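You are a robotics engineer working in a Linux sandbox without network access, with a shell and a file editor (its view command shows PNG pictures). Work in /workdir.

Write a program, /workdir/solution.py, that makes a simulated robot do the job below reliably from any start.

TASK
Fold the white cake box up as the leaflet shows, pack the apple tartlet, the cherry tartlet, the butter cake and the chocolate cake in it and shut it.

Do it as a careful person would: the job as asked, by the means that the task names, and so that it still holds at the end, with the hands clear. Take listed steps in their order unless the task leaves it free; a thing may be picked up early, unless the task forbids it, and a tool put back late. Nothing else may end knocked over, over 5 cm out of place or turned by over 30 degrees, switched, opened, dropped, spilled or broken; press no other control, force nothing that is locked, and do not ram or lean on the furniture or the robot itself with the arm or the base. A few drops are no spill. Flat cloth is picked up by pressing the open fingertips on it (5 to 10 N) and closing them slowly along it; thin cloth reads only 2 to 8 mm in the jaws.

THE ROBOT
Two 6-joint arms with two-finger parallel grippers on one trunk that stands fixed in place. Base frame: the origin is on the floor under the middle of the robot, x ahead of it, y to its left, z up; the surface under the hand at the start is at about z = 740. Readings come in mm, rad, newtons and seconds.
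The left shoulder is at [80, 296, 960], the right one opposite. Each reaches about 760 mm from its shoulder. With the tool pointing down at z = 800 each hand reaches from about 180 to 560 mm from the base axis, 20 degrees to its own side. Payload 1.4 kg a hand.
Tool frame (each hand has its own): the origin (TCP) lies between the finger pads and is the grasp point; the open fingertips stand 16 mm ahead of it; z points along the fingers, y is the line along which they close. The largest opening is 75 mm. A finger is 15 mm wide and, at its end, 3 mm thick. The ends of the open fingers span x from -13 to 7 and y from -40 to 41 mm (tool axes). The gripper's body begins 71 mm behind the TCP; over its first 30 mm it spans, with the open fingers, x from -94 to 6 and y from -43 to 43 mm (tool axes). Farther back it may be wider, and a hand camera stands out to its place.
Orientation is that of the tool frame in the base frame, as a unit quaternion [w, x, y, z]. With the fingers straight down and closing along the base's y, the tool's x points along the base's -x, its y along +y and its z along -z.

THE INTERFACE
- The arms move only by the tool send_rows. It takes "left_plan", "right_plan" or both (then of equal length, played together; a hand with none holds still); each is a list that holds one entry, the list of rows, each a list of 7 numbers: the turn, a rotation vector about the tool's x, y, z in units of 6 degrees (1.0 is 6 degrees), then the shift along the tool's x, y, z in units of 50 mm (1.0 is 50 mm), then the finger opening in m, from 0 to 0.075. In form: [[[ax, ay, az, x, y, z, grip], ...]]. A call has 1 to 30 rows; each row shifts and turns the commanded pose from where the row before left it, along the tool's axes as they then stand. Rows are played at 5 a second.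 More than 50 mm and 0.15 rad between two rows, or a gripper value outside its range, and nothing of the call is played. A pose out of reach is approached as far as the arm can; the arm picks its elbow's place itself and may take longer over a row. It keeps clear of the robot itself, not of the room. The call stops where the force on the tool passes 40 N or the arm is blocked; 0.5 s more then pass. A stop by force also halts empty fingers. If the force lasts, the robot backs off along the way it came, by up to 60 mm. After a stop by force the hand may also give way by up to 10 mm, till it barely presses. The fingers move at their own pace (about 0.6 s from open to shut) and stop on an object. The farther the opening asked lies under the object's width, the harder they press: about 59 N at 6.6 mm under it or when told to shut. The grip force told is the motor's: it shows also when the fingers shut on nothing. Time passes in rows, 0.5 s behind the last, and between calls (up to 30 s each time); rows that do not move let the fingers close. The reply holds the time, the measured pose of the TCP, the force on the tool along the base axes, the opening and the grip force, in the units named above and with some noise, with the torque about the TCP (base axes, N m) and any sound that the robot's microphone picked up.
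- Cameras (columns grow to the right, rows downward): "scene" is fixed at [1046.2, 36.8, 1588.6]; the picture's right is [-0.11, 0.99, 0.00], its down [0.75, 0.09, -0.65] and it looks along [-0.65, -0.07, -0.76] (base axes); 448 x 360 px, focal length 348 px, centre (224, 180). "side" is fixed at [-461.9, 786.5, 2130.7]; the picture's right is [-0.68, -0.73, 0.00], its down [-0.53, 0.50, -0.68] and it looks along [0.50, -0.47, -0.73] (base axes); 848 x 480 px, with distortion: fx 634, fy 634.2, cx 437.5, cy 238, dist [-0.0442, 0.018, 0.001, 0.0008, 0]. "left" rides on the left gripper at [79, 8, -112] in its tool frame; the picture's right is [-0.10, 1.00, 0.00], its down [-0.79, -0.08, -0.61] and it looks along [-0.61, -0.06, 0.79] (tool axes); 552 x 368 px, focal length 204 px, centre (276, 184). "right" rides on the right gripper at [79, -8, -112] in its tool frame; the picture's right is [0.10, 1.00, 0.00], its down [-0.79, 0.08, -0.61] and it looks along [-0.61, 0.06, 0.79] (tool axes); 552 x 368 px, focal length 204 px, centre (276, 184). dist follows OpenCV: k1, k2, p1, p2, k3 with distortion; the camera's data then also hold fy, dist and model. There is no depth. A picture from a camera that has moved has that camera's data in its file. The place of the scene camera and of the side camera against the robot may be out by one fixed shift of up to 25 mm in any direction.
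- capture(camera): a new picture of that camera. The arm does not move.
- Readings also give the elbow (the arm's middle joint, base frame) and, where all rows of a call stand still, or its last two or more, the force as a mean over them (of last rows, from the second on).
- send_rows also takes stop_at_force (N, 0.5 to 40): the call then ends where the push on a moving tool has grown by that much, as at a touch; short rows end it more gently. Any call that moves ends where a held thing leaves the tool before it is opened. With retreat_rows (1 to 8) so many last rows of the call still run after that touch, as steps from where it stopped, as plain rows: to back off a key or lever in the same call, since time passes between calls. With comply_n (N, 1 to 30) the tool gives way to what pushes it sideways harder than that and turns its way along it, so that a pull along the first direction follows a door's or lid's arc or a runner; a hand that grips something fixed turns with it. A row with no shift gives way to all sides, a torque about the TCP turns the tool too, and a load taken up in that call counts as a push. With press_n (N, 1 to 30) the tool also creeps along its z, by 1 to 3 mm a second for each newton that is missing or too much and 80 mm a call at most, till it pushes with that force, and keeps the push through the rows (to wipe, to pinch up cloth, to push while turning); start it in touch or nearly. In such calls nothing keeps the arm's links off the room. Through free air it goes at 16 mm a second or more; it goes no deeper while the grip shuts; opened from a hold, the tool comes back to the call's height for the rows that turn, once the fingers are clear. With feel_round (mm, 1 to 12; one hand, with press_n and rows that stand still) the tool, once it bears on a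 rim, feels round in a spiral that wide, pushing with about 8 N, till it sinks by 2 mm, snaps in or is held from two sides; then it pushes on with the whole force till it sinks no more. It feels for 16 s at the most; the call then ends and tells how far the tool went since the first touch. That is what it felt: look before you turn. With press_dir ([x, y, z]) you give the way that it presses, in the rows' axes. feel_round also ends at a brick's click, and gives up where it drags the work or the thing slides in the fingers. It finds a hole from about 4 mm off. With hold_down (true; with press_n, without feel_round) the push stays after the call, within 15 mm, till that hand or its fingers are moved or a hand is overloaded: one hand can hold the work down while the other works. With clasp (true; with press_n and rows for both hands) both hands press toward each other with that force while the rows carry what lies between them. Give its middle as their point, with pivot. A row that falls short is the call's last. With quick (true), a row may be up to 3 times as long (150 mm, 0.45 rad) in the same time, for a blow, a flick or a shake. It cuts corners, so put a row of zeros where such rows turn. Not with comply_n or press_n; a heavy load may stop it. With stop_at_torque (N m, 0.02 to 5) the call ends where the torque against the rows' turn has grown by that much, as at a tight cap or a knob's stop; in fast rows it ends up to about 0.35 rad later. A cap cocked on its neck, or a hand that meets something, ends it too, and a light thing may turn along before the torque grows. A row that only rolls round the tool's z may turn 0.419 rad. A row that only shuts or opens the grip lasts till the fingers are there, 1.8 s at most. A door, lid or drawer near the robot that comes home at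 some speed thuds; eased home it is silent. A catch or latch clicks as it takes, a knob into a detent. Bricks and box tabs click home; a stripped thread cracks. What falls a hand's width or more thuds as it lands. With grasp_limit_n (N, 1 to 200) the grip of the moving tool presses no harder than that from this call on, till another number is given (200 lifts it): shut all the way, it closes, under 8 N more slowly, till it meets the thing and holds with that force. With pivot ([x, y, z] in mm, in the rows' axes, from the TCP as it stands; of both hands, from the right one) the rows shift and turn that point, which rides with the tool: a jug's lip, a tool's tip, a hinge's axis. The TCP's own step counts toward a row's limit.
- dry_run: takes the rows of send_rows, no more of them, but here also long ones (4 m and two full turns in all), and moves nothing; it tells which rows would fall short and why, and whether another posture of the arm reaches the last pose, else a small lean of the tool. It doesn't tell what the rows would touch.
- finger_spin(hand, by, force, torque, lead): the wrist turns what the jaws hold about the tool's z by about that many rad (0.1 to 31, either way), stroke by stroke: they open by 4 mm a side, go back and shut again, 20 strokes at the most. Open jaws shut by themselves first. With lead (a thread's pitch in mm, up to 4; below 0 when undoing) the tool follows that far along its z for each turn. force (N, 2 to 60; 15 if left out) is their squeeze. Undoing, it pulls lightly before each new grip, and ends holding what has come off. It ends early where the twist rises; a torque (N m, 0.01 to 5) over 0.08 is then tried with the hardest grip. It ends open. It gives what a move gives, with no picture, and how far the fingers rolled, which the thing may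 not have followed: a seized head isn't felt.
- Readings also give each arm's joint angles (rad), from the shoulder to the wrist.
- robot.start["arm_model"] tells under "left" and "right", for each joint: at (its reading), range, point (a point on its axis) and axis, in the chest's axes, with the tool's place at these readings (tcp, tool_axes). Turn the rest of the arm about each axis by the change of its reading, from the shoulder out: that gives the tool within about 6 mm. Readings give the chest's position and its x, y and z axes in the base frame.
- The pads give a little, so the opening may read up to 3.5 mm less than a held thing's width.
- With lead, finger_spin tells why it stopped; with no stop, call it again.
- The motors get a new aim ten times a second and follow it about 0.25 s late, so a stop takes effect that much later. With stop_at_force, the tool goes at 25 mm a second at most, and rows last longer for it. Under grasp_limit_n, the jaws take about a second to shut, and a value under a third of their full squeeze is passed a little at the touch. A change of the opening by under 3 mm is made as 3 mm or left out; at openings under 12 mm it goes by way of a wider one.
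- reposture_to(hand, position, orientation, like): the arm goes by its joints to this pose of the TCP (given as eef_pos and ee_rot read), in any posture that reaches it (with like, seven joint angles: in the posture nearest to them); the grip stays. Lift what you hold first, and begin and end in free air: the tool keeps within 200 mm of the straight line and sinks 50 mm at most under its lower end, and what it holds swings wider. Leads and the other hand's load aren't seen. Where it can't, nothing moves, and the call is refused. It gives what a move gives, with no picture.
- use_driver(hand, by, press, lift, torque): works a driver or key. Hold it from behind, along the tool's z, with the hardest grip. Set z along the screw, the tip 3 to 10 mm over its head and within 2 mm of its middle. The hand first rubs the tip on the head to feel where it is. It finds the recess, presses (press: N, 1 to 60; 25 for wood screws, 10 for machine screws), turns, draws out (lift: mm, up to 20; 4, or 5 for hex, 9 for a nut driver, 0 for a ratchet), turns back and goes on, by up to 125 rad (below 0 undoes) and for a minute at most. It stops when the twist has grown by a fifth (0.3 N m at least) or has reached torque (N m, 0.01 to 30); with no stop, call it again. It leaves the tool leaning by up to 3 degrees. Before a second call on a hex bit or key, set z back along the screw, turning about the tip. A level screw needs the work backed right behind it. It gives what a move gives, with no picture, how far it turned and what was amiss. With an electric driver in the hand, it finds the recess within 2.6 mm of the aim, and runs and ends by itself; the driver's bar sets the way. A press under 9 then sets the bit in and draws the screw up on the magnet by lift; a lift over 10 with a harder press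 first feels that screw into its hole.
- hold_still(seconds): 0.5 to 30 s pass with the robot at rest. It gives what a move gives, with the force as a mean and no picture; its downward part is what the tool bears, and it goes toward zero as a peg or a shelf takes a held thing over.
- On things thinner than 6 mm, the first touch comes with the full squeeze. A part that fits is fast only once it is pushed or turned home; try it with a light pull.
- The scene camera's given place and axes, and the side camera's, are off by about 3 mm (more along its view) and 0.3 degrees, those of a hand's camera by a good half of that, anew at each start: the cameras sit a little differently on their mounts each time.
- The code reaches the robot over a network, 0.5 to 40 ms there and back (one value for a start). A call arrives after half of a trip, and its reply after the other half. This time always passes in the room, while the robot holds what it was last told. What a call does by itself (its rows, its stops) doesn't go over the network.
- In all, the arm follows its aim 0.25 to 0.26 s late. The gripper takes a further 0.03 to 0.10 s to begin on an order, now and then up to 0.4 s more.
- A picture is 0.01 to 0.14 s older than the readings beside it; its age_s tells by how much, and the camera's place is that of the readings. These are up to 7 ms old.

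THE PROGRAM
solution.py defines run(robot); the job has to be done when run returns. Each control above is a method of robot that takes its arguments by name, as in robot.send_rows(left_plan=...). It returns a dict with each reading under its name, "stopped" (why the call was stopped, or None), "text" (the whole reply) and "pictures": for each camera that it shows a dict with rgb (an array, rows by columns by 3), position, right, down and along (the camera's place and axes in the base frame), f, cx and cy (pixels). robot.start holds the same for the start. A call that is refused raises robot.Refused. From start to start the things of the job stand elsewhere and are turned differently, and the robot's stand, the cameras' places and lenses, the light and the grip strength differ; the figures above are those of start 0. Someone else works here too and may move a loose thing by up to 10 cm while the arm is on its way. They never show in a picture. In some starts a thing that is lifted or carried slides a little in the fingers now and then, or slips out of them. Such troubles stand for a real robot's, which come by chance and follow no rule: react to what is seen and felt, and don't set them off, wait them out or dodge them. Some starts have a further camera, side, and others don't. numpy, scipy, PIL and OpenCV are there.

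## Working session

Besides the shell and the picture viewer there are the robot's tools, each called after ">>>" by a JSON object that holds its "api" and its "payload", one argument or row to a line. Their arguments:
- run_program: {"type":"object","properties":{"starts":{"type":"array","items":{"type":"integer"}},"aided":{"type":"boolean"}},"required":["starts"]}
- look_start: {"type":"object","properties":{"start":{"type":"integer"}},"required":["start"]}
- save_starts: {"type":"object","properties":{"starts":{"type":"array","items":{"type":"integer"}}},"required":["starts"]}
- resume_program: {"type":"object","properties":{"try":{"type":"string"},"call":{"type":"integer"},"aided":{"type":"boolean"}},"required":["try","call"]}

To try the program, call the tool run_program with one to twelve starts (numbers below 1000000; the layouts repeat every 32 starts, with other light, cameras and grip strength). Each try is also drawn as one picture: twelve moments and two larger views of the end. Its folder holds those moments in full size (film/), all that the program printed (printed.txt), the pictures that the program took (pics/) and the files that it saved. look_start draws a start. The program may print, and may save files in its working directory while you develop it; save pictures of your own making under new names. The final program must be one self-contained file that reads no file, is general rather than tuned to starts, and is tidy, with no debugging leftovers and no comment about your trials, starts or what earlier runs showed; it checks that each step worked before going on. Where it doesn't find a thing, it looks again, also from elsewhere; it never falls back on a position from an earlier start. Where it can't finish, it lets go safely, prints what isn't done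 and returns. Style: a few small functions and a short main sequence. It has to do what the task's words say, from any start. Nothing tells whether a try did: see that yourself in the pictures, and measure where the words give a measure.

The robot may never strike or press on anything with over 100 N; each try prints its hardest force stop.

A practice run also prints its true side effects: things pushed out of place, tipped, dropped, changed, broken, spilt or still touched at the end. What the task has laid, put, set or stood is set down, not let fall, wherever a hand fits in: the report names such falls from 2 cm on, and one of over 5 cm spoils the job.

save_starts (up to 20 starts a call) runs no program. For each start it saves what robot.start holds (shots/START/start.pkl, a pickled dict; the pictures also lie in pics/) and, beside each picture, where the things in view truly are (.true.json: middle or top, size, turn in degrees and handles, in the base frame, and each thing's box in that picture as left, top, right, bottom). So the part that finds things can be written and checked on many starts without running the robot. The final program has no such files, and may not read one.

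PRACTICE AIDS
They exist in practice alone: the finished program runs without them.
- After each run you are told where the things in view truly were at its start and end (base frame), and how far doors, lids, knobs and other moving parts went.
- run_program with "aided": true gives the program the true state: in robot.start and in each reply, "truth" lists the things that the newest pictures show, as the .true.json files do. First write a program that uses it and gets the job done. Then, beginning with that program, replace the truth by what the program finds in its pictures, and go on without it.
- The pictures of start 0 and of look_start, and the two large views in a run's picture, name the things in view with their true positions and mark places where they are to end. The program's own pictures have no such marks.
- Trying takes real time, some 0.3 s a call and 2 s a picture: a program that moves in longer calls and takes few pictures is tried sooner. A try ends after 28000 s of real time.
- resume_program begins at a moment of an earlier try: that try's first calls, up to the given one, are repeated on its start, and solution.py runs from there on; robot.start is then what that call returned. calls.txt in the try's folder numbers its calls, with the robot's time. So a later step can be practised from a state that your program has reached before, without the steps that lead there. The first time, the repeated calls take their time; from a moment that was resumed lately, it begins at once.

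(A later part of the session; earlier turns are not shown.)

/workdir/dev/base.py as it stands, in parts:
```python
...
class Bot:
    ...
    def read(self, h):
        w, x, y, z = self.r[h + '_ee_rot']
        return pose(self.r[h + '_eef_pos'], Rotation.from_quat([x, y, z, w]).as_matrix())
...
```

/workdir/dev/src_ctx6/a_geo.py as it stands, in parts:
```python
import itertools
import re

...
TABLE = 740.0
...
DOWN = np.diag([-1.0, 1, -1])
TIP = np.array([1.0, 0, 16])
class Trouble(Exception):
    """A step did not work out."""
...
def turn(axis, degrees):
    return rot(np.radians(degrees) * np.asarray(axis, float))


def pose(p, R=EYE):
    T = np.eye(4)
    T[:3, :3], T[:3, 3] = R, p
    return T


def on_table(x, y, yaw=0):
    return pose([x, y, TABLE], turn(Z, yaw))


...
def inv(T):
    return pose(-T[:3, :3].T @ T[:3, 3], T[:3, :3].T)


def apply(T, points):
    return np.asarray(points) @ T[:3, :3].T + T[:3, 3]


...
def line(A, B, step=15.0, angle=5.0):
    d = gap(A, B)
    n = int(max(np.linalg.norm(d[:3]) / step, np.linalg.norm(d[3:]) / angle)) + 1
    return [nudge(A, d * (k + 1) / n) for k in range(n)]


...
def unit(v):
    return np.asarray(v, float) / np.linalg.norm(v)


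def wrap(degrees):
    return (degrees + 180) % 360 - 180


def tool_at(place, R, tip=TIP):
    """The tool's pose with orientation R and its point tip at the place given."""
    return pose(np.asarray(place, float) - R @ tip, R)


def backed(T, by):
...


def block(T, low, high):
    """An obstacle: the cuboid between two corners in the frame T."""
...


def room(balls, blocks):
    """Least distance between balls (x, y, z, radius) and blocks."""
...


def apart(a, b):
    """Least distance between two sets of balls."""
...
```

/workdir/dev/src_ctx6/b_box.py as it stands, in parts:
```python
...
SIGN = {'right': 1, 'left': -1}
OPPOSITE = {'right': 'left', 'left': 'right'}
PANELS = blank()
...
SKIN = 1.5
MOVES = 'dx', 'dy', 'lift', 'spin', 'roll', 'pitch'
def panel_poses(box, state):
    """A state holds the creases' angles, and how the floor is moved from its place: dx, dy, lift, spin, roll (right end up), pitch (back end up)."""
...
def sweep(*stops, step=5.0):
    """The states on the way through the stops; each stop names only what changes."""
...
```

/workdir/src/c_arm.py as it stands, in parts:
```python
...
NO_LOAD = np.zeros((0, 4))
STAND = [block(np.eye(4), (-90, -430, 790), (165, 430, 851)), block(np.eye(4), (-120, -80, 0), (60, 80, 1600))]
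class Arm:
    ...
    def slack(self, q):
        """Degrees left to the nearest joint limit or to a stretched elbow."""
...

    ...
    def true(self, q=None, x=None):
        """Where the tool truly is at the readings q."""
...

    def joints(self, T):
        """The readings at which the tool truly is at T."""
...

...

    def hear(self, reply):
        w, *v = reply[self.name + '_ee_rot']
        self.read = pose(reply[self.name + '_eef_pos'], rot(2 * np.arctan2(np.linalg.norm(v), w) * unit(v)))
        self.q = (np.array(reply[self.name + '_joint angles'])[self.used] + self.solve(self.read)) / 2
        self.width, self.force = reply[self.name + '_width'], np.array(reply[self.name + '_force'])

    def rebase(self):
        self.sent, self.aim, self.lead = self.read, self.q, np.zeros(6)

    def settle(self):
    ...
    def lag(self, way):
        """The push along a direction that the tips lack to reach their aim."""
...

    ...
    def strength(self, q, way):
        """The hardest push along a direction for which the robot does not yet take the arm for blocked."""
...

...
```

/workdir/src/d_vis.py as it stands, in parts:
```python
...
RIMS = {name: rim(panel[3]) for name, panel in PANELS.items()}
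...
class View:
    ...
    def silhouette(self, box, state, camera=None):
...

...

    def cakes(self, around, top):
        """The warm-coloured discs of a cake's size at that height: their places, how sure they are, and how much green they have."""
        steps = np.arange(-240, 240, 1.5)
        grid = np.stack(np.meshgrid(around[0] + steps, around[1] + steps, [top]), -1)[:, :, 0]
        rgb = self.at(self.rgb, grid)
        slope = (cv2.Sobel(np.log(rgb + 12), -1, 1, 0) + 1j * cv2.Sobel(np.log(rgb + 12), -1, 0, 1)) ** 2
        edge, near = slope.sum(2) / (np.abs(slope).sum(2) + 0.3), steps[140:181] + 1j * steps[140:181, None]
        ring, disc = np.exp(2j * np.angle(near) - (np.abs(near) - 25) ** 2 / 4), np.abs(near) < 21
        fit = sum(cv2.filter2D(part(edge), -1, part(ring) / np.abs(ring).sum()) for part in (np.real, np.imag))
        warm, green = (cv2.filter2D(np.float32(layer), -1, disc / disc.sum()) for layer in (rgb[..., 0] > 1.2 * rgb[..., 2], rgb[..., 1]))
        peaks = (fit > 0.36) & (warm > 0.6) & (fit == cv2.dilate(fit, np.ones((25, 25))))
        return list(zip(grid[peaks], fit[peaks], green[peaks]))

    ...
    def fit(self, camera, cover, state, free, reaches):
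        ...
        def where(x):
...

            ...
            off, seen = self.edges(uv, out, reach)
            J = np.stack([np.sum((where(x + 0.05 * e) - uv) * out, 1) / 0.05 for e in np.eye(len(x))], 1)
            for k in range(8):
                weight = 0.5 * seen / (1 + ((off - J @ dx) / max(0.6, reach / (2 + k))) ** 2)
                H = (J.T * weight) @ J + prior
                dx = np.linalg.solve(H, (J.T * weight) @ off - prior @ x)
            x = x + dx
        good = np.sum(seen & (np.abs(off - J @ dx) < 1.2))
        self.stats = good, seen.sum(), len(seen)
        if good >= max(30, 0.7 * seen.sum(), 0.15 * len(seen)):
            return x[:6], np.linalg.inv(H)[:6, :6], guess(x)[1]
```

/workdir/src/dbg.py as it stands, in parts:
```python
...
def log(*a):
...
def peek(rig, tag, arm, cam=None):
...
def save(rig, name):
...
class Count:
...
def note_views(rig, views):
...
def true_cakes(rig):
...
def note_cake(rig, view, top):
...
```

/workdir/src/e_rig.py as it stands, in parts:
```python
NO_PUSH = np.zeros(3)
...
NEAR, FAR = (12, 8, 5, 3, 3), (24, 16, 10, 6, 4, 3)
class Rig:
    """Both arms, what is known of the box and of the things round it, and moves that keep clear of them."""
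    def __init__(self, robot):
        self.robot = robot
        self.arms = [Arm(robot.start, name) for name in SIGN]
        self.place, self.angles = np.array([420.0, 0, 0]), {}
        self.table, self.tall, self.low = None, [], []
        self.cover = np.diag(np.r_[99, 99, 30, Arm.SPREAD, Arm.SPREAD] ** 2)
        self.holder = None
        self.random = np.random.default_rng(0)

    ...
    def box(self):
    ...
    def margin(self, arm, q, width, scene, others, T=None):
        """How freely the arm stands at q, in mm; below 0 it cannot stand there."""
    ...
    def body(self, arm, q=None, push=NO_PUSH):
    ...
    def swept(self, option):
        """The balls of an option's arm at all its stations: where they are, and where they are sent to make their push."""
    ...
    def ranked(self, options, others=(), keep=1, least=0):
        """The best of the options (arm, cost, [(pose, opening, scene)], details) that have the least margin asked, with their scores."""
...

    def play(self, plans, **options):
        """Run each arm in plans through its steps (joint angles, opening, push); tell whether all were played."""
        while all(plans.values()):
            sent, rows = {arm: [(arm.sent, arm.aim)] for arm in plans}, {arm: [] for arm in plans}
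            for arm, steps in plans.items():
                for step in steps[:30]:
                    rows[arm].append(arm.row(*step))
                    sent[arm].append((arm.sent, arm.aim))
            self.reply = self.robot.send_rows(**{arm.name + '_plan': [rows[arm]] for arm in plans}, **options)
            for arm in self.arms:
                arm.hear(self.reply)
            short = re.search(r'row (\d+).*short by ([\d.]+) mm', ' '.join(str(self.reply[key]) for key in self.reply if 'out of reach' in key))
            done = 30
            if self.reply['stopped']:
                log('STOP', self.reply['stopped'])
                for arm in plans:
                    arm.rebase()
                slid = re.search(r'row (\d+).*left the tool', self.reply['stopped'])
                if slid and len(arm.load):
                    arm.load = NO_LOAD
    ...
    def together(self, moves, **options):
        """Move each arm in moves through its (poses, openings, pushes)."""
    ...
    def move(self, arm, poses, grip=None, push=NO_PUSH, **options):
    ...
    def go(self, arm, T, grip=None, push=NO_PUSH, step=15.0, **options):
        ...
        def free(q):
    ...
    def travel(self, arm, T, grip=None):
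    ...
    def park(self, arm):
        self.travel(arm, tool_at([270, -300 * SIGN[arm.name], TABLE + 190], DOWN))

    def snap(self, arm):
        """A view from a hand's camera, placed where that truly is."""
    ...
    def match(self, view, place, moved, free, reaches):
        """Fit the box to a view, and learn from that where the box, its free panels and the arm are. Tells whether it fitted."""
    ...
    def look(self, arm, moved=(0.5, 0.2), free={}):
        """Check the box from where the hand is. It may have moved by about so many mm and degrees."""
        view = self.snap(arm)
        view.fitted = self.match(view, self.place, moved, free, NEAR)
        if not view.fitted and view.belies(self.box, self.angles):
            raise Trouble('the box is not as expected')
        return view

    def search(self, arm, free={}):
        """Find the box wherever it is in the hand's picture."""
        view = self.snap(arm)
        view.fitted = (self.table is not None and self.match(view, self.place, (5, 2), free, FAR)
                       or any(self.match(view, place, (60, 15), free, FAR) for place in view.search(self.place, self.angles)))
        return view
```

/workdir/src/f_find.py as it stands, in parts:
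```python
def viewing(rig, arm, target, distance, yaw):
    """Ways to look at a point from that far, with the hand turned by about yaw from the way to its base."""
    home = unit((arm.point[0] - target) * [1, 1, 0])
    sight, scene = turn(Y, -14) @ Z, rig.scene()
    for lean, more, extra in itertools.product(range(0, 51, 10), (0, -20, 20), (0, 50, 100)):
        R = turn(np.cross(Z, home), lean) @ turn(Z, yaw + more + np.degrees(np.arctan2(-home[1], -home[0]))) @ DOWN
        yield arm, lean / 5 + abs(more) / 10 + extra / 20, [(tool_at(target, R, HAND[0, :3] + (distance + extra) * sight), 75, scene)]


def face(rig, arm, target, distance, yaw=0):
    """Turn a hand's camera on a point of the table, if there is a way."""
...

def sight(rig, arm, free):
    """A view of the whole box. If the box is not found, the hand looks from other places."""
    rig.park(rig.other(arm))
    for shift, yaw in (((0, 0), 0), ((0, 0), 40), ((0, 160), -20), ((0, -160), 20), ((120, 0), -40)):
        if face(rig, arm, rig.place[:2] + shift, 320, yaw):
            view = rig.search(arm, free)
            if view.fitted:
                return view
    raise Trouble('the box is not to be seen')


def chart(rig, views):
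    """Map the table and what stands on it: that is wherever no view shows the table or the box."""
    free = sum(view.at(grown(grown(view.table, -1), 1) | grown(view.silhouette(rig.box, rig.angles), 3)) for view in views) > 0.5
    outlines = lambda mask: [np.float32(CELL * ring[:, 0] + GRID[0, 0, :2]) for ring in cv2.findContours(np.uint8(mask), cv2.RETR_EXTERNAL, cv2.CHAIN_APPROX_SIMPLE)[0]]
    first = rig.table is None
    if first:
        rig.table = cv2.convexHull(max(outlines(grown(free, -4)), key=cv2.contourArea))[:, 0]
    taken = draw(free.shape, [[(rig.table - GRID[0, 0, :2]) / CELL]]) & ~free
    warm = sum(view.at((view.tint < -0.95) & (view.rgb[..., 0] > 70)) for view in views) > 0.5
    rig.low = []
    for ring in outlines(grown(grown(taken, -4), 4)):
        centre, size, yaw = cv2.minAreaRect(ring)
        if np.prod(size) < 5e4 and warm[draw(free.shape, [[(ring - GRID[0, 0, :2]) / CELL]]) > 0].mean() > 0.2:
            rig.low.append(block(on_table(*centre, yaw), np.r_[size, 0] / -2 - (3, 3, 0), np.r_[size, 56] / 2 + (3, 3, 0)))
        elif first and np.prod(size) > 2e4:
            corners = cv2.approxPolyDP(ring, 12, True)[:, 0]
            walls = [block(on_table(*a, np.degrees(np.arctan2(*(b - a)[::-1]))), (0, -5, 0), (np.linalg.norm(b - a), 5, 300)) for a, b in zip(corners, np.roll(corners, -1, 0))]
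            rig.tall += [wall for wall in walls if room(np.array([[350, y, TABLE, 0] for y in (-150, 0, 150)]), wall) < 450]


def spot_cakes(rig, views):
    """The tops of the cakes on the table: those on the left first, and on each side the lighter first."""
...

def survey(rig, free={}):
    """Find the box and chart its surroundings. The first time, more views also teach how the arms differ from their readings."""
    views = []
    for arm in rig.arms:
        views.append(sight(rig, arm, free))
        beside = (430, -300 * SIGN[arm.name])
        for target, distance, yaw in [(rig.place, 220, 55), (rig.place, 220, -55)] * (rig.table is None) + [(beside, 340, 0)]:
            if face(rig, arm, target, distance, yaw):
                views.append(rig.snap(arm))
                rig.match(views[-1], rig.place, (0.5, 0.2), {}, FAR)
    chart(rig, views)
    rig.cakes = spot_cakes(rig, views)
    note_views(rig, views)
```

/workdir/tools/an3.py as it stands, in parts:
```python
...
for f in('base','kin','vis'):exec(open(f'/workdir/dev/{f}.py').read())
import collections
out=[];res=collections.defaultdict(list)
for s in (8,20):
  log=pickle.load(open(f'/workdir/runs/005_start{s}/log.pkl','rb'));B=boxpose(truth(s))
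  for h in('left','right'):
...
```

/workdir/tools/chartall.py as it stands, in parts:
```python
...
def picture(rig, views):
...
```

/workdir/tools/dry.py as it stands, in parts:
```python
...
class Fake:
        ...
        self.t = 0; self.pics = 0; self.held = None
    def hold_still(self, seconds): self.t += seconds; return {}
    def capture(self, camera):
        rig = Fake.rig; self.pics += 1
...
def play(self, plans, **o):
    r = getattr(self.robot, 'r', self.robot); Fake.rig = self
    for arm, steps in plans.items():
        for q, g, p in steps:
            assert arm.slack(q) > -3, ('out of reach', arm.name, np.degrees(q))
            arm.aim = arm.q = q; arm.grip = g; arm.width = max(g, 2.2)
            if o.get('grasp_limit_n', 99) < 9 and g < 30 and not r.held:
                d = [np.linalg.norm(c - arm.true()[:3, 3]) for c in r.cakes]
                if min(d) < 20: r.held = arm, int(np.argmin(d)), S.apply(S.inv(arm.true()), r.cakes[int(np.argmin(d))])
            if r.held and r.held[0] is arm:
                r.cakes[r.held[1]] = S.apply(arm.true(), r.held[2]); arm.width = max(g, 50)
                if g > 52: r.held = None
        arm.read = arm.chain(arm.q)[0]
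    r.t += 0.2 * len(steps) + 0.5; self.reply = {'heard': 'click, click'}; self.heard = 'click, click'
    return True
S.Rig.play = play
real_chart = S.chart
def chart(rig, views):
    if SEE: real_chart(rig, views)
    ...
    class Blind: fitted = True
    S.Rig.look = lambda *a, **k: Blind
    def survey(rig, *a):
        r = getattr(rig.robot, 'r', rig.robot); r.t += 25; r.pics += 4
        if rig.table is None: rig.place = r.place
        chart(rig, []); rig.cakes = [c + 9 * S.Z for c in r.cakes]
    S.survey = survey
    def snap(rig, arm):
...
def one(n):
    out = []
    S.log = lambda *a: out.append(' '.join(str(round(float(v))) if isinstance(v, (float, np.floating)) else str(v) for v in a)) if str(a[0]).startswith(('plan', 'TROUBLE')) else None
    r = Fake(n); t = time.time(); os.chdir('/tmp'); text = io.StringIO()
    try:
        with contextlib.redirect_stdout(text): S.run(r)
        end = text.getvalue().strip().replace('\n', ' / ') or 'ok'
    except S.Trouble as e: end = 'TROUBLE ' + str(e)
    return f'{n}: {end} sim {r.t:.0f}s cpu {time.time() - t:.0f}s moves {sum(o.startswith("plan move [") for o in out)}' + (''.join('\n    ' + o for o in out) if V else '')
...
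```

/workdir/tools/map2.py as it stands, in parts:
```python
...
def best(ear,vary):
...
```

```bash
cd /workdir && cp -r src dev/src_ctx7 && grep -n "WING" dev/g[7-9].py | head -5; python3 - <<'E'
def sub(f, a, b):
    s = open(f).read(); assert s.count(a) == 1, (f, a, s.count(a)); open(f, 'w').write(s.replace(a, b))
# --- vision: spreads of the measured angles, and a coarse guess of loose panels
sub('src/d_vis.py', '''        self.stats = good, seen.sum(), len(seen)
''', '''        self.stats = good, seen.sum(), len(seen)
        self.spreads = dict(zip(free, np.sqrt(np.diag(np.linalg.inv(H))[6:])))
''')
sub('src/d_vis.py', '''    def cakes(self, around, top):''', '''    def guess(self, box, state, loose):
        """The state with the loose panels at the angles that explain the picture best."""
        evidence = 1.0 * self.card - self.table
        for name in [*loose, *loose]:
            tries = [state] + [{**state, name: angle} for angle in range(0, 111, 6)]
            state = max(tries, key=lambda s: evidence[self.silhouette(box, s) > 0].sum() - 4 * abs(s.get(name, 0) - state.get(name, 0)))
        return state

    def cakes(self, around, top):''')
sub('src/e_rig.py', '''    def search(self, arm, free={}):
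        """Find the box wherever it is in the hand's picture."""
        view = self.snap(arm)
        view.fitted = (self.table is not None and self.match(view, self.place, (5, 2), free, FAR)
                       or any(self.match(view, place, (60, 15), free, FAR) for place in view.search(self.place, self.angles)))
        return view
''', '''    def confirm(self, arm, panel, least, spread):
        """See that a panel, just let go, stays up."""
        if not (self.look(arm, (2, 1), {panel: spread}).fitted and self.view.spreads[panel] < 0.4 * spread and self.angles[panel] > least):
            raise Trouble(f'the {panel} is not seen to stay up')

    def search(self, arm, loose):
        """Find the box wherever it is in the hand's picture, and however its loose panels stand."""
        view, angles = self.snap(arm), self.angles
        known = [(self.place, (5, 2))] * (self.table is not None)
        for place, moved in known + [(place, (60, 15)) for place in view.search(self.place, angles)]:
            self.angles = view.guess(on_table(*place), angles, loose)
            if self.match(view, place, moved, dict.fromkeys(loose, 8), FAR):
                return view
        self.angles = angles
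''')
sub('src/e_rig.py', '''        view = self.snap(arm)
        view.fitted = self.match(view, self.place, moved, free, NEAR)
''', '''        view = self.view = self.snap(arm)
        view.fitted = self.match(view, self.place, moved, free, NEAR)
''')
sub('src/e_rig.py', '''        self.holder = None
''', '''        self.holder, self.cakes, self.clicks = None, [], 0
''')
sub('src/e_rig.py', '''            for arm in self.arms:
                arm.hear(self.reply)
''', '''            self.hear(self.reply)
''')
sub('src/e_rig.py', '''    def play(self, plans, **options):''', '''    def hear(self, reply):
        self.clicks += str(reply.get('heard')).count('click')
        for arm in self.arms:
            arm.hear(reply)

    def wait(self, seconds):
        self.hear(self.robot.hold_still(seconds=seconds))

    def play(self, plans, **options):''')
sub('src/e_rig.py', '''        self.travel(arm, tool_at([270, -300 * SIGN[arm.name], TABLE + 190], DOWN))
''', '''        home = tool_at([270, -300 * SIGN[arm.name], TABLE + 190], DOWN)
        if np.abs(arm.joints(home) - arm.aim).max() > 0.05:
            self.travel(arm, home)

    def clear(self):
        """Park both arms, first the one that has a free way."""
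        for arm in self.arms:
            with contextlib.suppress(Trouble):
                self.park(arm)
        for arm in self.arms:
            self.park(arm)
''')
sub('src/a_geo.py', 'import itertools\n', 'import collections\nimport contextlib\nimport itertools\n')
s = open('src/f_find.py').read()
a, b = s.index('def sight('), s.index('def chart(')
s = s[:a] + '''def sight(rig, arm, loose):
    """A view of the whole box. If the box is not found, the hand looks from other places."""
    for shift, yaw in (((0, 0), 0), ((0, 0), 40), ((0, 160), -20), ((0, -160), 20), ((120, 0), -40)):
        view = face(rig, arm, rig.place[:2] + shift, 320, yaw) and rig.search(arm, loose)
        if view:
            return view
    raise Trouble('the box is not to be seen')


''' + s[b:]
s = s[:s.index('def survey(')] + '''def survey(rig, loose=()):
    """Find the box and the cakes and chart the table. The first time, more views also teach how the arms differ from their readings."""
    rig.clear()
    views = []
    for arm in rig.arms:
        views.append(sight(rig, arm, loose))
        beside = (470, -320 * SIGN[arm.name])
        for target, distance, yaw in [(rig.place, 220, 55), (rig.place, 220, -55)] * (rig.table is None) + [(beside, 340, 0)]:
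            if face(rig, arm, target, distance, yaw):
                views.append(rig.snap(arm))
                rig.match(views[-1], rig.place, (0.5, 0.2), {}, FAR)
        rig.park(arm)
        views.append(rig.snap(arm))
    chart(rig, views)
    rig.cakes = spot_cakes(rig, views)
    note_views(rig, views)
'''
open('src/f_find.py', 'w').write(s)
E
```

```text
dev/g9.py:1:WING_EDGES = [(121.5, y) for y in (190, 176, 210)]
dev/g9.py:5:        bend(rig, wing, WING_EDGES, [(x, y) for x in (-15, -45) for y in (135, 170, 205)], 160, 4.5, (345, 0, -90)); cheat(rig); save(rig, 'bent' + wing[0])
```

```bash
cd /workdir && rm src/g_ops.py src/h_pack.py && cat > src/g_plan.py <<'E'


STRADDLE = 34.0
KEEPS = 0.59  # The part of its greatest bend that a crease keeps.
DOUBLE = 'front', 'top', 'inner', 'right front ear', 'left front ear'


def facing(normal, along, lean, flip):
    """A tool orientation that closes along normal and points along the other direction, leaned round normal."""
    y = flip * unit(normal)
    z = turn(unit(normal), lean) @ unit(along - y * (y @ along))
    return np.c_[np.cross(y, z), y, z]


def steer(rig, arm, rows):
    """Play rows of a pose and a push, both in the box's frame, and perhaps an opening."""
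    poses, pushes, *widths = zip(*rows)
    rig.move(arm, [rig.box @ T for T in poses], *widths, push=np.array(pushes) @ rig.box[:3, :3].T)


def presses(rig, arm, spots, force):
    """Ways for the shut fingers to press on one of the spots: cost, pose, spot, force, and the balls of the arm as it is sent."""
    for spot, lean, way, yaw in itertools.product(spots, (0, 20, 35), (-70, -35, 0, 35, 70), (-90, -45, 0, 45, 90)):
        if lean or not way:
            place = apply(rig.box, [*spot, 3])
            R = arm.leaning(place, lean, yaw, way)
            T = tool_at(place + 5 * abs(R[2, 0]) * Z, R)
            q = arm.joints(T)
            able = min(force, arm.strength(q, -Z)) if arm.slack(q) > 0 else 0
            if able > 0.75 * force:
                sent = rig.body(arm, q, -able * Z)
                if room(sent, STAND) > 18:
                    yield lean / 20 + force - able, T, spot, able, sent


def whole(stations):
    """One scene for a hand that only holds the box down: it keeps well away from every raised panel at any station."""
    blocks = np.unique(np.vstack([station[2][0] for station in stations]), axis=0)
    wide = blocks.copy()
    wide[np.abs(wide[:, 2, 2]) < 0.97, :, 4] += 7
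    return blocks, wide


def pressing(rig, spots, force):
    """Gives for an option of one hand the ways of the other to hold the box down meanwhile."""
    known = functools.cache(lambda arm: list(presses(rig, arm, spots, force)))

    def holds(option):
        arm, now, scene, others = rig.other(option[0]), rig.scene(), whole(option[2][::2]), rig.swept(option)[1]
        for cost, T, spot, able, sent in known(arm):
            if apart(sent, others) > 18:
                yield arm, cost, [(pose(45 * Z) @ T, 0, now), (pose(6 * Z) @ T, 0, scene)], inv(rig.box) @ T, spot, able
    return holds


def best_pair(rig, options, holds, least=0):
    """The best option for one hand that leaves room for one of the other's holds, and that hold."""
    best, top = None, -np.inf
    for score, option in rig.ranked(options, keep=12, least=least):
        if score > top + 1:
            for other, hold in rig.ranked((h for h in holds(option) if h[0] is not option[0]), rig.swept(option)[0], least=least):
                if min(score, other - option[1]) > top:
                    best, top = (option, hold), min(score, other - option[1])
    return best


def arrange(rig, what, plan, wishes):
    """The plan for a step, after moving the box if there is none with the least margin asked where it is now."""
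    for least in (3, 5, 7):
        found = plan(0)
        if found:
            log('plan', what, *[(o[0].name, round(o[1], 1)) for o in found if len(o) > 2])
            return found
        relocate(rig, wishes, lambda: plan(least))
    raise Trouble(f'no way to {what}')


def let_go(rig):
    """Lift the hand that holds the box down."""
    arm, rig.holder = rig.holder, None
    if arm:
        rig.go(arm, arm.true(arm.aim))
        rig.go(arm, pose(45 * Z) @ arm.true(arm.aim))


def held_down(rig, what, ways, spots, force, wishes):
    """Pick one of the ways to do a step, and let the other hand hold the box down at one of the spots."""
    option, (holder, _, _, G, _, force) = arrange(rig, what, lambda least: best_pair(rig, ways(), pressing(rig, spots, force), least), wishes)
    rig.make_room(option[0])
    rig.travel(holder, pose(45 * Z) @ rig.box @ G, 0)
    rig.look(holder)
    rig.holder = holder
    steer(rig, holder, [(pose(up * Z) @ G, NO_PUSH) for up in (35, 25, 16, 9, 4, 1, 0)] + [(G, -part * force * Z) for part in (0.1, 0.25, 0.45, 0.65, 0.85, 1)])
    return option


def pinching(rig, panel, spots, leans, states, now=None, width=STRADDLE):
    """Ways to pinch a panel and follow it through the states. Shutting the fingers twists it to the first of them."""
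    now, words = now or rig.angles, panel.split()
    ahead, parts = abs(states[0].get(panel, 0) - now.get(panel, 0)), DOUBLE if panel == 'front' else [panel]
    mirror = [SIGN.get(words[0], 1), -1 if 'front' in words else 1, 1]
    picks = [states[k] for k in np.unique(np.linspace(0, len(states) - 1, 6).astype(int))]
    frames = [(panel_poses(rig.box, state)[panel], rig.scene(parts, **state)) for state in picks]
    now, scene = panel_poses(rig.box, now)[panel], rig.scene(parts, **now)
    square_on, width = np.cross(PANELS[panel][2], Z), width + 0.5 * ahead
    for spot, lean, flip in itertools.product(spots, leans, (1, -1)):
        spot = np.r_[spot, 0][:3] * mirror
        G = tool_at(spot, facing(Z, square_on, lean, flip))
        T = tool_at(apply(now, spot), (frames[0][0] @ G)[:3, :3])
        stations = [(backed(T, by), width, scene) for by in (45, 0)] + [(P @ G, 3, scene) for P, scene in frames]
        for arm in rig.arms:
            yield arm, ahead / 8, stations, panel, G, states


def pinch(rig, grasp, free):
    """Come up to a panel, measure the free angles unless that is None, and shut the fingers on it."""
    arm, _, stations, panel, G, states = grasp
    rig.travel(arm, *stations[0][:2])
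    if free is not None:
        rig.look(arm, free=free)
    spot = apply(panel_poses(rig.box, rig.angles)[panel] @ G, TIP)
    twisted = {**rig.angles, panel: max(rig.angles.get(panel, 0), states[0].get(panel, 0))}
    end = panel_poses(rig.box, twisted)[panel] @ G
    T = tool_at(spot, end[:3, :3])
    shut = line(T, end, 6)
    rig.move(arm, line(arm.true(arm.aim), backed(T, 35)) + line(backed(T, 35), T, 8))
    rig.move(arm, shut + shut[-1:] * 3, np.r_[np.linspace(arm.grip, 14, len(shut)), 0, 0, 0]); peek(rig, 'pinched', arm)
    if arm.width < 1:
        raise Trouble(f'missed the {panel}')
    rig.angles, arm.bite = twisted, inv(panel_poses(rig.box, twisted)[panel]) @ arm.true()


def follow(rig, grasp, *stops, push=NO_PUSH, helper=None):
    """Take the pinched panel through the stops. A push given as a number is square to the lid."""
    states = sweep(rig.angles, *stops)
    frames = [panel_poses(rig.box, state) for state in states]
    push = np.array([push * F['lid'][:3, 2] for F in frames]) if np.isscalar(push) else push
    rig.together({way[0]: ([F[way[3]] @ way[4] for F in frames], None, force) for way, force in ((grasp, push), (helper, -0.5 * push - 2 * Z)) if way})
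    rig.angles = states[-1]


def carried(rig, grasp):
    """Update the box's place and pitch from where the hand that pinches it has got to."""
    arm, _, _, panel, _, _ = grasp
    poses = panel_poses(rig.box, rig.angles)
    floor = arm.true() @ inv(arm.bite) @ inv(poses[panel]) @ poses['floor']
    yaw = np.degrees(np.arctan2(floor[1, 0], floor[0, 0]))
    rig.place = np.r_[(apply(floor, -74 * Y) + turn(Z, yaw) @ (74 * Y))[:2], rig.place[2] + wrap(yaw - rig.place[2])]
    pitched = {'pitch': np.degrees(np.arcsin(floor[2, 1]))} if rig.angles.get('pitch') else {}
    rig.angles = {name: a for name, a in rig.angles.items() if name in PANELS} | pitched


def release(rig, arm, width=STRADDLE, **options):
    T = arm.true(arm.aim)
    rig.move(arm, [T] * 2 + line(T, backed(T, 45)), width, **options)


def clearance(rig, state):
    """How far the blank is from the things round it."""
    points = np.vstack([apply(T, RIMS[name][0][::2]) for name, T in panel_poses(rig.box, state).items()])
    return room(np.c_[points, np.zeros(len(points))], [*STAND, *rig.tall, *rig.low])


def relocate(rig, wishes, good):
    """Drag the box by a side to the free place nearest to the one wished for that is good for the next step."""
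    let_go(rig)
    wish = wishes[0]
    start, least = rig.place, min(12, clearance(rig, rig.angles) - 1)
    steps = np.array(list(itertools.product(range(-3, 4), range(-7, 8), range(-3, 4))))
    for step in sorted(steps, key=lambda step: np.linalg.norm(step * (1, 0.6, 1))) * (min(rig.angles.get(hand + ' side', 0) for hand in SIGN) > 60):
        goal = wish + step * (20, 25, 10)
        dx, dy = (inv(rig.box) @ on_table(*goal))[:2, 3]
        states = sweep(rig.angles, {'dx': dx, 'dy': dy, 'spin': wrap(goal[2] - start[2])})
        if clearance(rig, states[-1]) < 12 or any(clearance(rig, state) < least for state in states):
            continue
        rig.place = goal
        fine = good()
        rig.place = start
        best = fine and rig.ranked(way for hand in SIGN for way in pinching(rig, hand + ' side', [(116, y) for y in (-35, 0, 35)], range(-40, 41, 10), states))
        if best:
            log('plan move', start.round(), goal)
            grasp = best[0][1]
            rig.make_room(rig.other(grasp[0]))
            pinch(rig, grasp, {grasp[3]: 3})
            dx, dy = (inv(rig.box) @ on_table(*goal))[:2, 3]
            follow(rig, grasp, {'dx': dx, 'dy': dy, 'spin': wrap(goal[2] - rig.place[2])})
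            carried(rig, grasp)
            release(rig, grasp[0])
            rig.look(grasp[0], (4, 2)); peek(rig, 'moved', grasp[0])
            return
    raise Trouble('no good place for the box')
E
cat > src/h_fold.py <<'E'


# For sides and wings: the points of the edge to take, where to hold for prying and for bending, and places that suit.
FLAPS = {'side': ([(134, y) for y in (0, 30, -30, 55, -55)], [(103, y) for y in (0, -35, 35)],
                  list(itertools.product((-15, -40), (0, -45, 45))), [(400, 0, -90)]),
         'wing': ([(121.5, y) for y in (190, 176, 210)], [(99, 190), (99, 165)],
                  list(itertools.product((-15, -45), (135, 170, 205))), [(345, 0, -90)])}


def rubbing(rig, panel, states, roll):
    """Ways for the inner face of one finger to take a point of a panel's edge along through the states."""
    hand, kind = panel.split()
    width, out = 45, np.cross(Z, PANELS[panel][2])
    frames = [panel_poses(np.eye(4), {**rig.angles, **angles})[panel] for angles in states]
    picks = np.unique(np.linspace(0, len(states) - 1, 2 + len(states) // 15).astype(int))
    scenes = {k: rig.scene([panel] if roll > 10 else PANELS, **states[k]) for k in picks}
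    finger = unit(Z + np.tan(np.radians(roll)) * out)
    along = np.array([F[:3, :3] @ out for F in frames])
    past = np.cross(finger, along) @ PANELS[panel][2]
    inward = -np.where(past[:, None] > 0, along, finger)
    for (cost, (x, y)), lean, flip in itertools.product(enumerate(FLAPS[kind][0]), (0, -15, 15, -30, 30, -42, 42), (1, -1)):
        R = facing(np.tan(np.radians(roll)) * Z - out, -Z, lean, flip)
        arc = np.array([apply(F, [SIGN[hand] * x, y, -SKIN]) for F in frames])
        first = min((arc[0, 2] - 5 * abs(R[2, 0])) / finger[2], 12)
        overlap = np.interp(np.maximum.accumulate(past), (0, 0.4), (first, 12 - 5 * abs(R[2, 0])))
        path = [tool_at(p, R, TIP - flip * width / 2 * Y) for p in arc + overlap[:, None] * inward]
        stations = [(pose(14 * out + 30 * Z) @ path[0], 0), (pose(14 * out) @ path[0], 0)] + [(path[k], k) for k in scenes]
        for arm in rig.arms:
            yield arm, abs(lean) / 4 + cost, [(rig.box @ T, width, scenes[k]) for T, k in stations], path, out, along


def engage(rig, option):
    """Bring the fingertip down beside the panel's edge, and against it."""
    arm, _, stations, path, out, _ = option
    rig.travel(arm, *stations[0][:2])
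    rig.look(arm)
    steer(rig, arm, [(pose(off * out + up * Z) @ path[0], -inward * out - down * Z) for off, up, inward, down in (
        (13, 18, 0, 0), (12, 9, 0, 0), (12, 4, 0, 0), (12, 1, 0, 0), (11, 0, 0, 1.5), (7, 0, 1, 2), (3, 0, 1.5, 2),
        (0, 0, 2.5, 3), (0, 0, 3.9, 3), (0, 0, 5.6, 3), (0, 0, 7, 3))]); peek(rig, 'edge', arm)


def pry(rig, panel):
    """Hold a panel down and tip the rest of the blank up by the opposite edge, so that the panel stays a little raised."""
    hand, kind = panel.split()
    s, (_, spots, _, wishes) = SIGN[hand], FLAPS[kind]
    states = [{'roll': -s * by, panel: by} for by in np.r_[0:6:0.75, 6:43:2]]
    option = held_down(rig, 'pry up the ' + panel, lambda: rubbing(rig, f'{OPPOSITE[hand]} {kind}', states, 8), [(s * x, y) for x, y in spots], 26, wishes)
    arm, _, _, path, out, along = option
    engage(rig, option)
    steer(rig, arm, list(zip(path, 1.2 * np.cross(PANELS[panel][2], -along) - 7 * along))); peek(rig, 'top', arm)
    down = path[:12:-1]
    steer(rig, arm, [(T, -press * out) for T, press in zip(down, np.linspace(6, 2, len(down)))]
          + [(pose(off * out - 2 * Z) @ path[12], NO_PUSH) for off in (0, 4, 10, 20, 35)])
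    let_go(rig); peek(rig, 'pried', arm)
    rig.angles[panel] = 7
    rig.confirm(arm, panel, RAISED, 5)


def bend(rig, panel, top=160, force=4.3):
    """Push a raised panel over with a fingertip, well past upright, and let its crease set there."""
    hand, kind = panel.split()
    (_, _, spots, wishes), now = FLAPS[kind], rig.angles[panel]
    bends = np.r_[np.arange(now, 40, 2.5), np.arange(top, max(40, now), -4)[::-1]]
    option = held_down(rig, 'bend the ' + panel, lambda: rubbing(rig, panel, [{panel: a} for a in bends], 25), [(SIGN[hand] * x, y) for x, y in spots], 26, wishes)
    arm, _, _, path, out, along = option
    engage(rig, option)
    normal = np.cross(PANELS[panel][2], along)
    ways = normal * np.interp(bends, (65, 90), (1, 1.33))[:, None] - along * np.interp(bends, (9, 65), (1.5, 0))[:, None]
    cuts = np.unique(np.r_[0, np.searchsorted(bends, (60, 90, 120, 140)), len(bends)])
    for part in [*map(slice, cuts, cuts[1:]), slice(-1, None), slice(-1, None)]:
        steer(rig, arm, list(zip(path[part], force * ways[part])))
        force += 0.6 * arm.lag(rig.box[:3, :3] @ normal[part][-1])
    peek(rig, f'bent {force:.1f}', arm)
    rig.wait(6)
    rest = KEEPS * top
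    back = np.flatnonzero(bends > rest - 8)[::-2]
    steer(rig, arm, [(path[k], force * ways[k] * max(0, bends[k] - rest) / (top - rest)) for k in back]
          + [(pose(off * out + up * Z) @ path[back[-1]], NO_PUSH) for off, up in ((6, 4), (12, 15), (15, 30), (15, 45))])
    let_go(rig); peek(rig, 'set', arm)
    rig.angles[panel] = rest
    rig.confirm(arm, panel, UPRIGHT, 8)


def tuck(rig, ear):
    """Pinch an ear and twist it in, well past square, and let its crease set there."""
    side, s = PANELS[ear][0], SIGN[ear.split()[0]]
    spots = list(itertools.product((0, -60 * s), (-150, -100, -45, 0, 45, 100, 150, 200)))
    now, leans = {**rig.angles, side: min(rig.angles[side], 86)}, [a + b for a in (-90, 90) for b in (0, -10, 10, -20, 20, -30, 30)]
    ways = lambda: ((arm, cost + (156 - top) / 2, *rest) for top in (156, 151) for ahead in (10, 30, 50)
                    for arm, cost, *rest in pinching(rig, ear, [(112, 102), (109, 115)], leans, sweep({**now, ear: now.get(ear, 0) + ahead}, {ear: top})))
    grasp = held_down(rig, 'fold the ' + ear, ways, spots, 14, [(390, 0, -90)])
    arm, first, top = grasp[0], grasp[5][0][ear], grasp[5][-1][ear]
    pinch(rig, grasp, {ear: 10, side: 2})
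    follow(rig, grasp, {ear: top}); peek(rig, 'bent', arm)
    rig.wait(6)
    follow(rig, grasp, {ear: max(KEEPS * top, first)})
    release(rig, arm, STRADDLE + max(0, first - KEEPS * top))
    let_go(rig); peek(rig, 'folded', arm)
    rig.angles[ear] = KEEPS * top
    rig.look(arm, (2, 1))


def tip_forward(rig, front):
    """Hold the front wall down and tip the box up by a side, so that the wall stays raised."""
    states = sweep(rig.angles, {'pitch': 46, front: 46})
    ways = lambda: (way for hand in SIGN for way in pinching(rig, hand + ' side', [(110, 20), (110, 45)], range(-40, 41, 10), states))
    grasp = held_down(rig, 'tip the box forward', ways, list(itertools.product((0, -45, 45), (-97, -106))), 24, [(420, 0, -90)])
    arm = grasp[0]
    pinch(rig, grasp, {grasp[3]: 3})
    follow(rig, grasp, {'pitch': 46, front: 46}, push=3 * Z); peek(rig, 'tipped', arm)
    rig.wait(4)
    follow(rig, grasp, {'pitch': 27, front: 27}, push=Z)
    let_go(rig)
    follow(rig, grasp, {'pitch': 0})
    release(rig, arm); peek(rig, 'down', arm)
    rig.angles[front] = 21
    rig.confirm(arm, front, 12, 6)


CHAIN = 'front', 'top', 'inner'


def rolling(rig, states, pushes):
    """Ways for the back of one finger to push the front wall up and the inner wall over, while the other opens to come down outside."""
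    frames = [panel_poses(np.eye(4), state)['inner'] for state in states]
    widths = [np.interp(state['top'], (15, 48), (12, 48)) for state in states]
    scenes = {k: rig.scene(('floor', *CHAIN), **states[k]) for k in np.linspace(0, len(states) - 1, 7).astype(int)}
    for x, lean, flip in itertools.product((0, 45, -45), (0, -15, 15, -30, 30), (1, -1)):
        R, path = facing(Y, -Z, lean, flip), []
        for F, state, width in zip(frames, states, widths):
            roll = turn(X, np.interp(state['front'], (45, 90), (6, 0)))
            finger = roll @ unit([0, 0.21, 1])
            inward = F[:3, 1] if np.cross(finger, F[:3, 1])[0] > 0 else -finger
            edge = apply(F, [x, -174.5 if x else -171.5, -SKIN])
            path.append(tool_at(edge + ((17 if x else 14) - 5 * abs(R[2, 0])) * inward, roll @ R, TIP + flip * (width / 2 + 2) * Y))
        home = tool_at([x, -70.5, 3.5 + 5 * abs(R[2, 0])], R)
        stations = [(pose([0, -14, up]) @ path[0], 0) for up in (35, 0)] + [(path[k], k) for k in scenes] + [(home, len(path) - 1)]
        for arm in rig.arms:
            yield arm, abs(lean) / 4, [(rig.box @ T, widths[k], scenes[k], rig.box[:3, :3] @ pushes[k]) for T, k in stations], path, home, widths


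def roll_over(rig, _):
    """Push the front wall up and the inner wall over the ears, squeeze the two together and press the tabs into their slots."""
    stops = (rig.angles['front'], 0, 0), (rig.angles['front'] + 18, 7, 6), (90, 7, 6), (90, 90, 10), (90, 90, 25)
    states = sweep(*(dict(zip(CHAIN, stop)) for stop in stops), step=3.5)
    frames = [panel_poses(np.eye(4), state)['inner'] for state in states]
    total = np.array([sum(state.values()) for state in states])
    forces = np.interp(total, (total[0], total[0] + 25, 103, 115, 190, 195), (0, 2.6, 2.2, 4.6, 5.4, 7))
    pushes = [force * F[:3, 2] - F[:3, 1] * np.interp(a, (55, 85), (-force, 0)) for force, F, a in zip(forces, frames, total)]
    spots = list(itertools.product((-30, -10, 10, 30), (20, 42)))
    arm, _, stations, path, home, widths = held_down(rig, 'roll the front wall over', lambda: rolling(rig, states, pushes), spots, 17, [(420, 0, -90)])
    rig.travel(arm, *stations[0][:2])
    rig.look(arm, free={'front': 5}); peek(rig, 'behind', arm)
    rows = [(pose([0, y, z]) @ path[0], NO_PUSH, 12) for y, z in ((-14, 24), (-14, 12), (-14, 0), (-10, 0), (-5, 0))]
    steer(rig, arm, rows + list(zip(path, pushes, widths))); peek(rig, 'rolled', arm)
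    top, rig.clicks = path[-1][2, 3] - home[2, 3], 0
    steer(rig, arm, [(pose([0, 13, top]) @ home, [0, 1, -8], 36)] * 2
          + [(pose([0, 13, up]) @ home, [0, 2, -9], 36) for up in np.linspace(top, 0, 12)] + [(pose(13 * Y) @ home, [0, 2, -3], 36)]); peek(rig, 'down', arm)
    steer(rig, arm, [(pose(max(w - 10, 0) / 2 * Y) @ home, [0, 2, -1], w) for w in (32, 28, 24, 20, 16, 12, 8, 4, 0, 0, 0)]); peek(rig, 'squeezed', arm)
    rig.angles.update(dict.fromkeys(CHAIN, 90))
    steer(rig, arm, [(pose(up * Z) @ home, NO_PUSH, 24) for up in (0, 0, 10, 25, 40, 55, 68)])
    rig.look(arm, (4, 2))
    top = pose([0, 1.5, 48]) @ home
    steer(rig, arm, [(pose(up * Z) @ top, NO_PUSH, 0) for up in (20, 20, 12, 6, 2)] + [(top, -force * Z, 0) for force in (3, 8, 14, 20, 26, 30)]); peek(rig, 'pressed', arm)
    rig.wait(3)
    steer(rig, arm, [(pose(up * Z) @ top, -force * Z) for up, force in ((0, 20), (0, 10), (0, 0), (15, 0), (30, 0))])
    let_go(rig); peek(rig, f'locked {rig.clicks}', arm)
    if not rig.clicks:
        raise Trouble('the tabs did not click home')


def braced(rig, holds, state):
    """The holds, checked also against where the other hand takes the box."""
    scene = rig.scene(DOUBLE, **state)
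    return [(arm, cost, stations + [(*stations[2][:2], scene)], *rest) for arm, cost, stations, *rest in holds]


def fold_flap(rig, flap):
    """One hand tips the box by its front wall so that the other can take the flap by one end, stand the lid up with it, and fold it."""
    tipped = {**rig.angles, 'pitch': 26}
    states = sweep(tipped, {'pitch': 0, 'back': 50}, {'back': 90}, {'back': 55}, {flap: 95})
    ways = lambda: (way for s in (1, -1) for way in pinching(rig, flap, [(-s * 56, 285)], s * np.arange(40, 111, 10), states, tipped, 60))
    holds = lambda _: braced(rig, pinching(rig, 'front', [(x, 95, 3.5) for x in (0, 55, -55)], range(-45, 46, 15), sweep(rig.angles, tipped)), {'back': 90, 'lid': 10})
    grasp, hold = arrange(rig, 'fold the flap', lambda least: best_pair(rig, ways(), holds, least), [(405, -20, -70)])
    arm = grasp[0]
    rig.make_room(arm)
    pinch(rig, hold, {})
    follow(rig, hold, {'pitch': 28}, push=-1.5 * Z); peek(rig, 'tipped', hold[0])
    carried(rig, hold); log('   carried', rig.place, rig.angles['pitch'])
    pinch(rig, grasp, None)
    follow(rig, grasp, {'pitch': 0, 'back': 50}, {'back': 92}, push=2, helper=hold); peek(rig, 'upright', arm)
    rig.wait(6)
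    follow(rig, grasp, {'back': 55}, helper=hold)
    follow(rig, grasp, {flap: 95}, push=-1.2); peek(rig, 'bent', arm)
    rig.wait(4)
    follow(rig, grasp, {flap: 55})
    release(rig, arm); peek(rig, 'free', arm)
    carried(rig, hold)
    release(rig, hold[0])
    rig.angles['back'] = 40
    survey(rig, ['back', flap])
E
cat > src/i_pack.py <<'E'


BERTHS = [(-35, 31, 21), (35, 31, 21), (-35, -28, 21), (35, -28, 21)]
CAKE = np.array([(17 * np.cos(a), 17 * np.sin(a), -9) for a in np.radians(range(0, 360, 60))])


def packed(rig):
    """The tops of the cakes that are in the box, in its frame, and of the others."""
    inside = [np.all(np.abs(apply(inv(rig.box), top)[:2]) < (78, 62)) for top in rig.cakes]
    return [apply(inv(rig.box), top) for top in itertools.compress(rig.cakes, inside)], [top for top, skip in zip(rig.cakes, inside) if not skip]


def cake_blocks(tops):
    return [block(on_table(*top[:2], yaw), (-24, -14, 0), (24, 14, top[2] - TABLE)) for top in tops for yaw in (0, 60, 120)]


def gripping(arm, top, lean, width, scene):
    """Ways for the fingers to stand on either side of a cake, leaned that much about the line along which they close."""
    for yaw in range(-105, 106, 15):
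        T = tool_at(top - (15 - lean / 12) * Z, arm.leaning(top, lean, yaw, yaw), TIP + (lean / 4.5 - 5) * X)
        yield arm, abs(yaw) / 40, [(pose(up * Z) @ T, width, scene) for up in (TABLE + 78 - top[2], 25, 0)], top


def packing(rig, inside, outside, least):
    """For each cake outside: what stands round it, the way to take it, and the way to set it in the box with the same lean."""
    inside, scene, boards, plans = [apply(rig.box, top) for top in inside], rig.scene(['floor']), rig.low, []
    for k, top in enumerate(outside):
        rig.low, ways = cake_blocks(inside + outside[k + 1:]), []
        berths = [berth for berth in apply(rig.box, BERTHS) if all(np.linalg.norm((berth - other)[:2]) > 42 for other in inside)]
        for arm, lean in itertools.product(rig.arms, (0, 10, 20, 28, 35, 42)):
            for score, take in rig.ranked(gripping(arm, top, lean, 75, scene)):
                sets = ((arm, cost + n / 2, *rest) for n, berth in enumerate(berths) for _, cost, *rest in gripping(arm, berth, lean, 60, scene))
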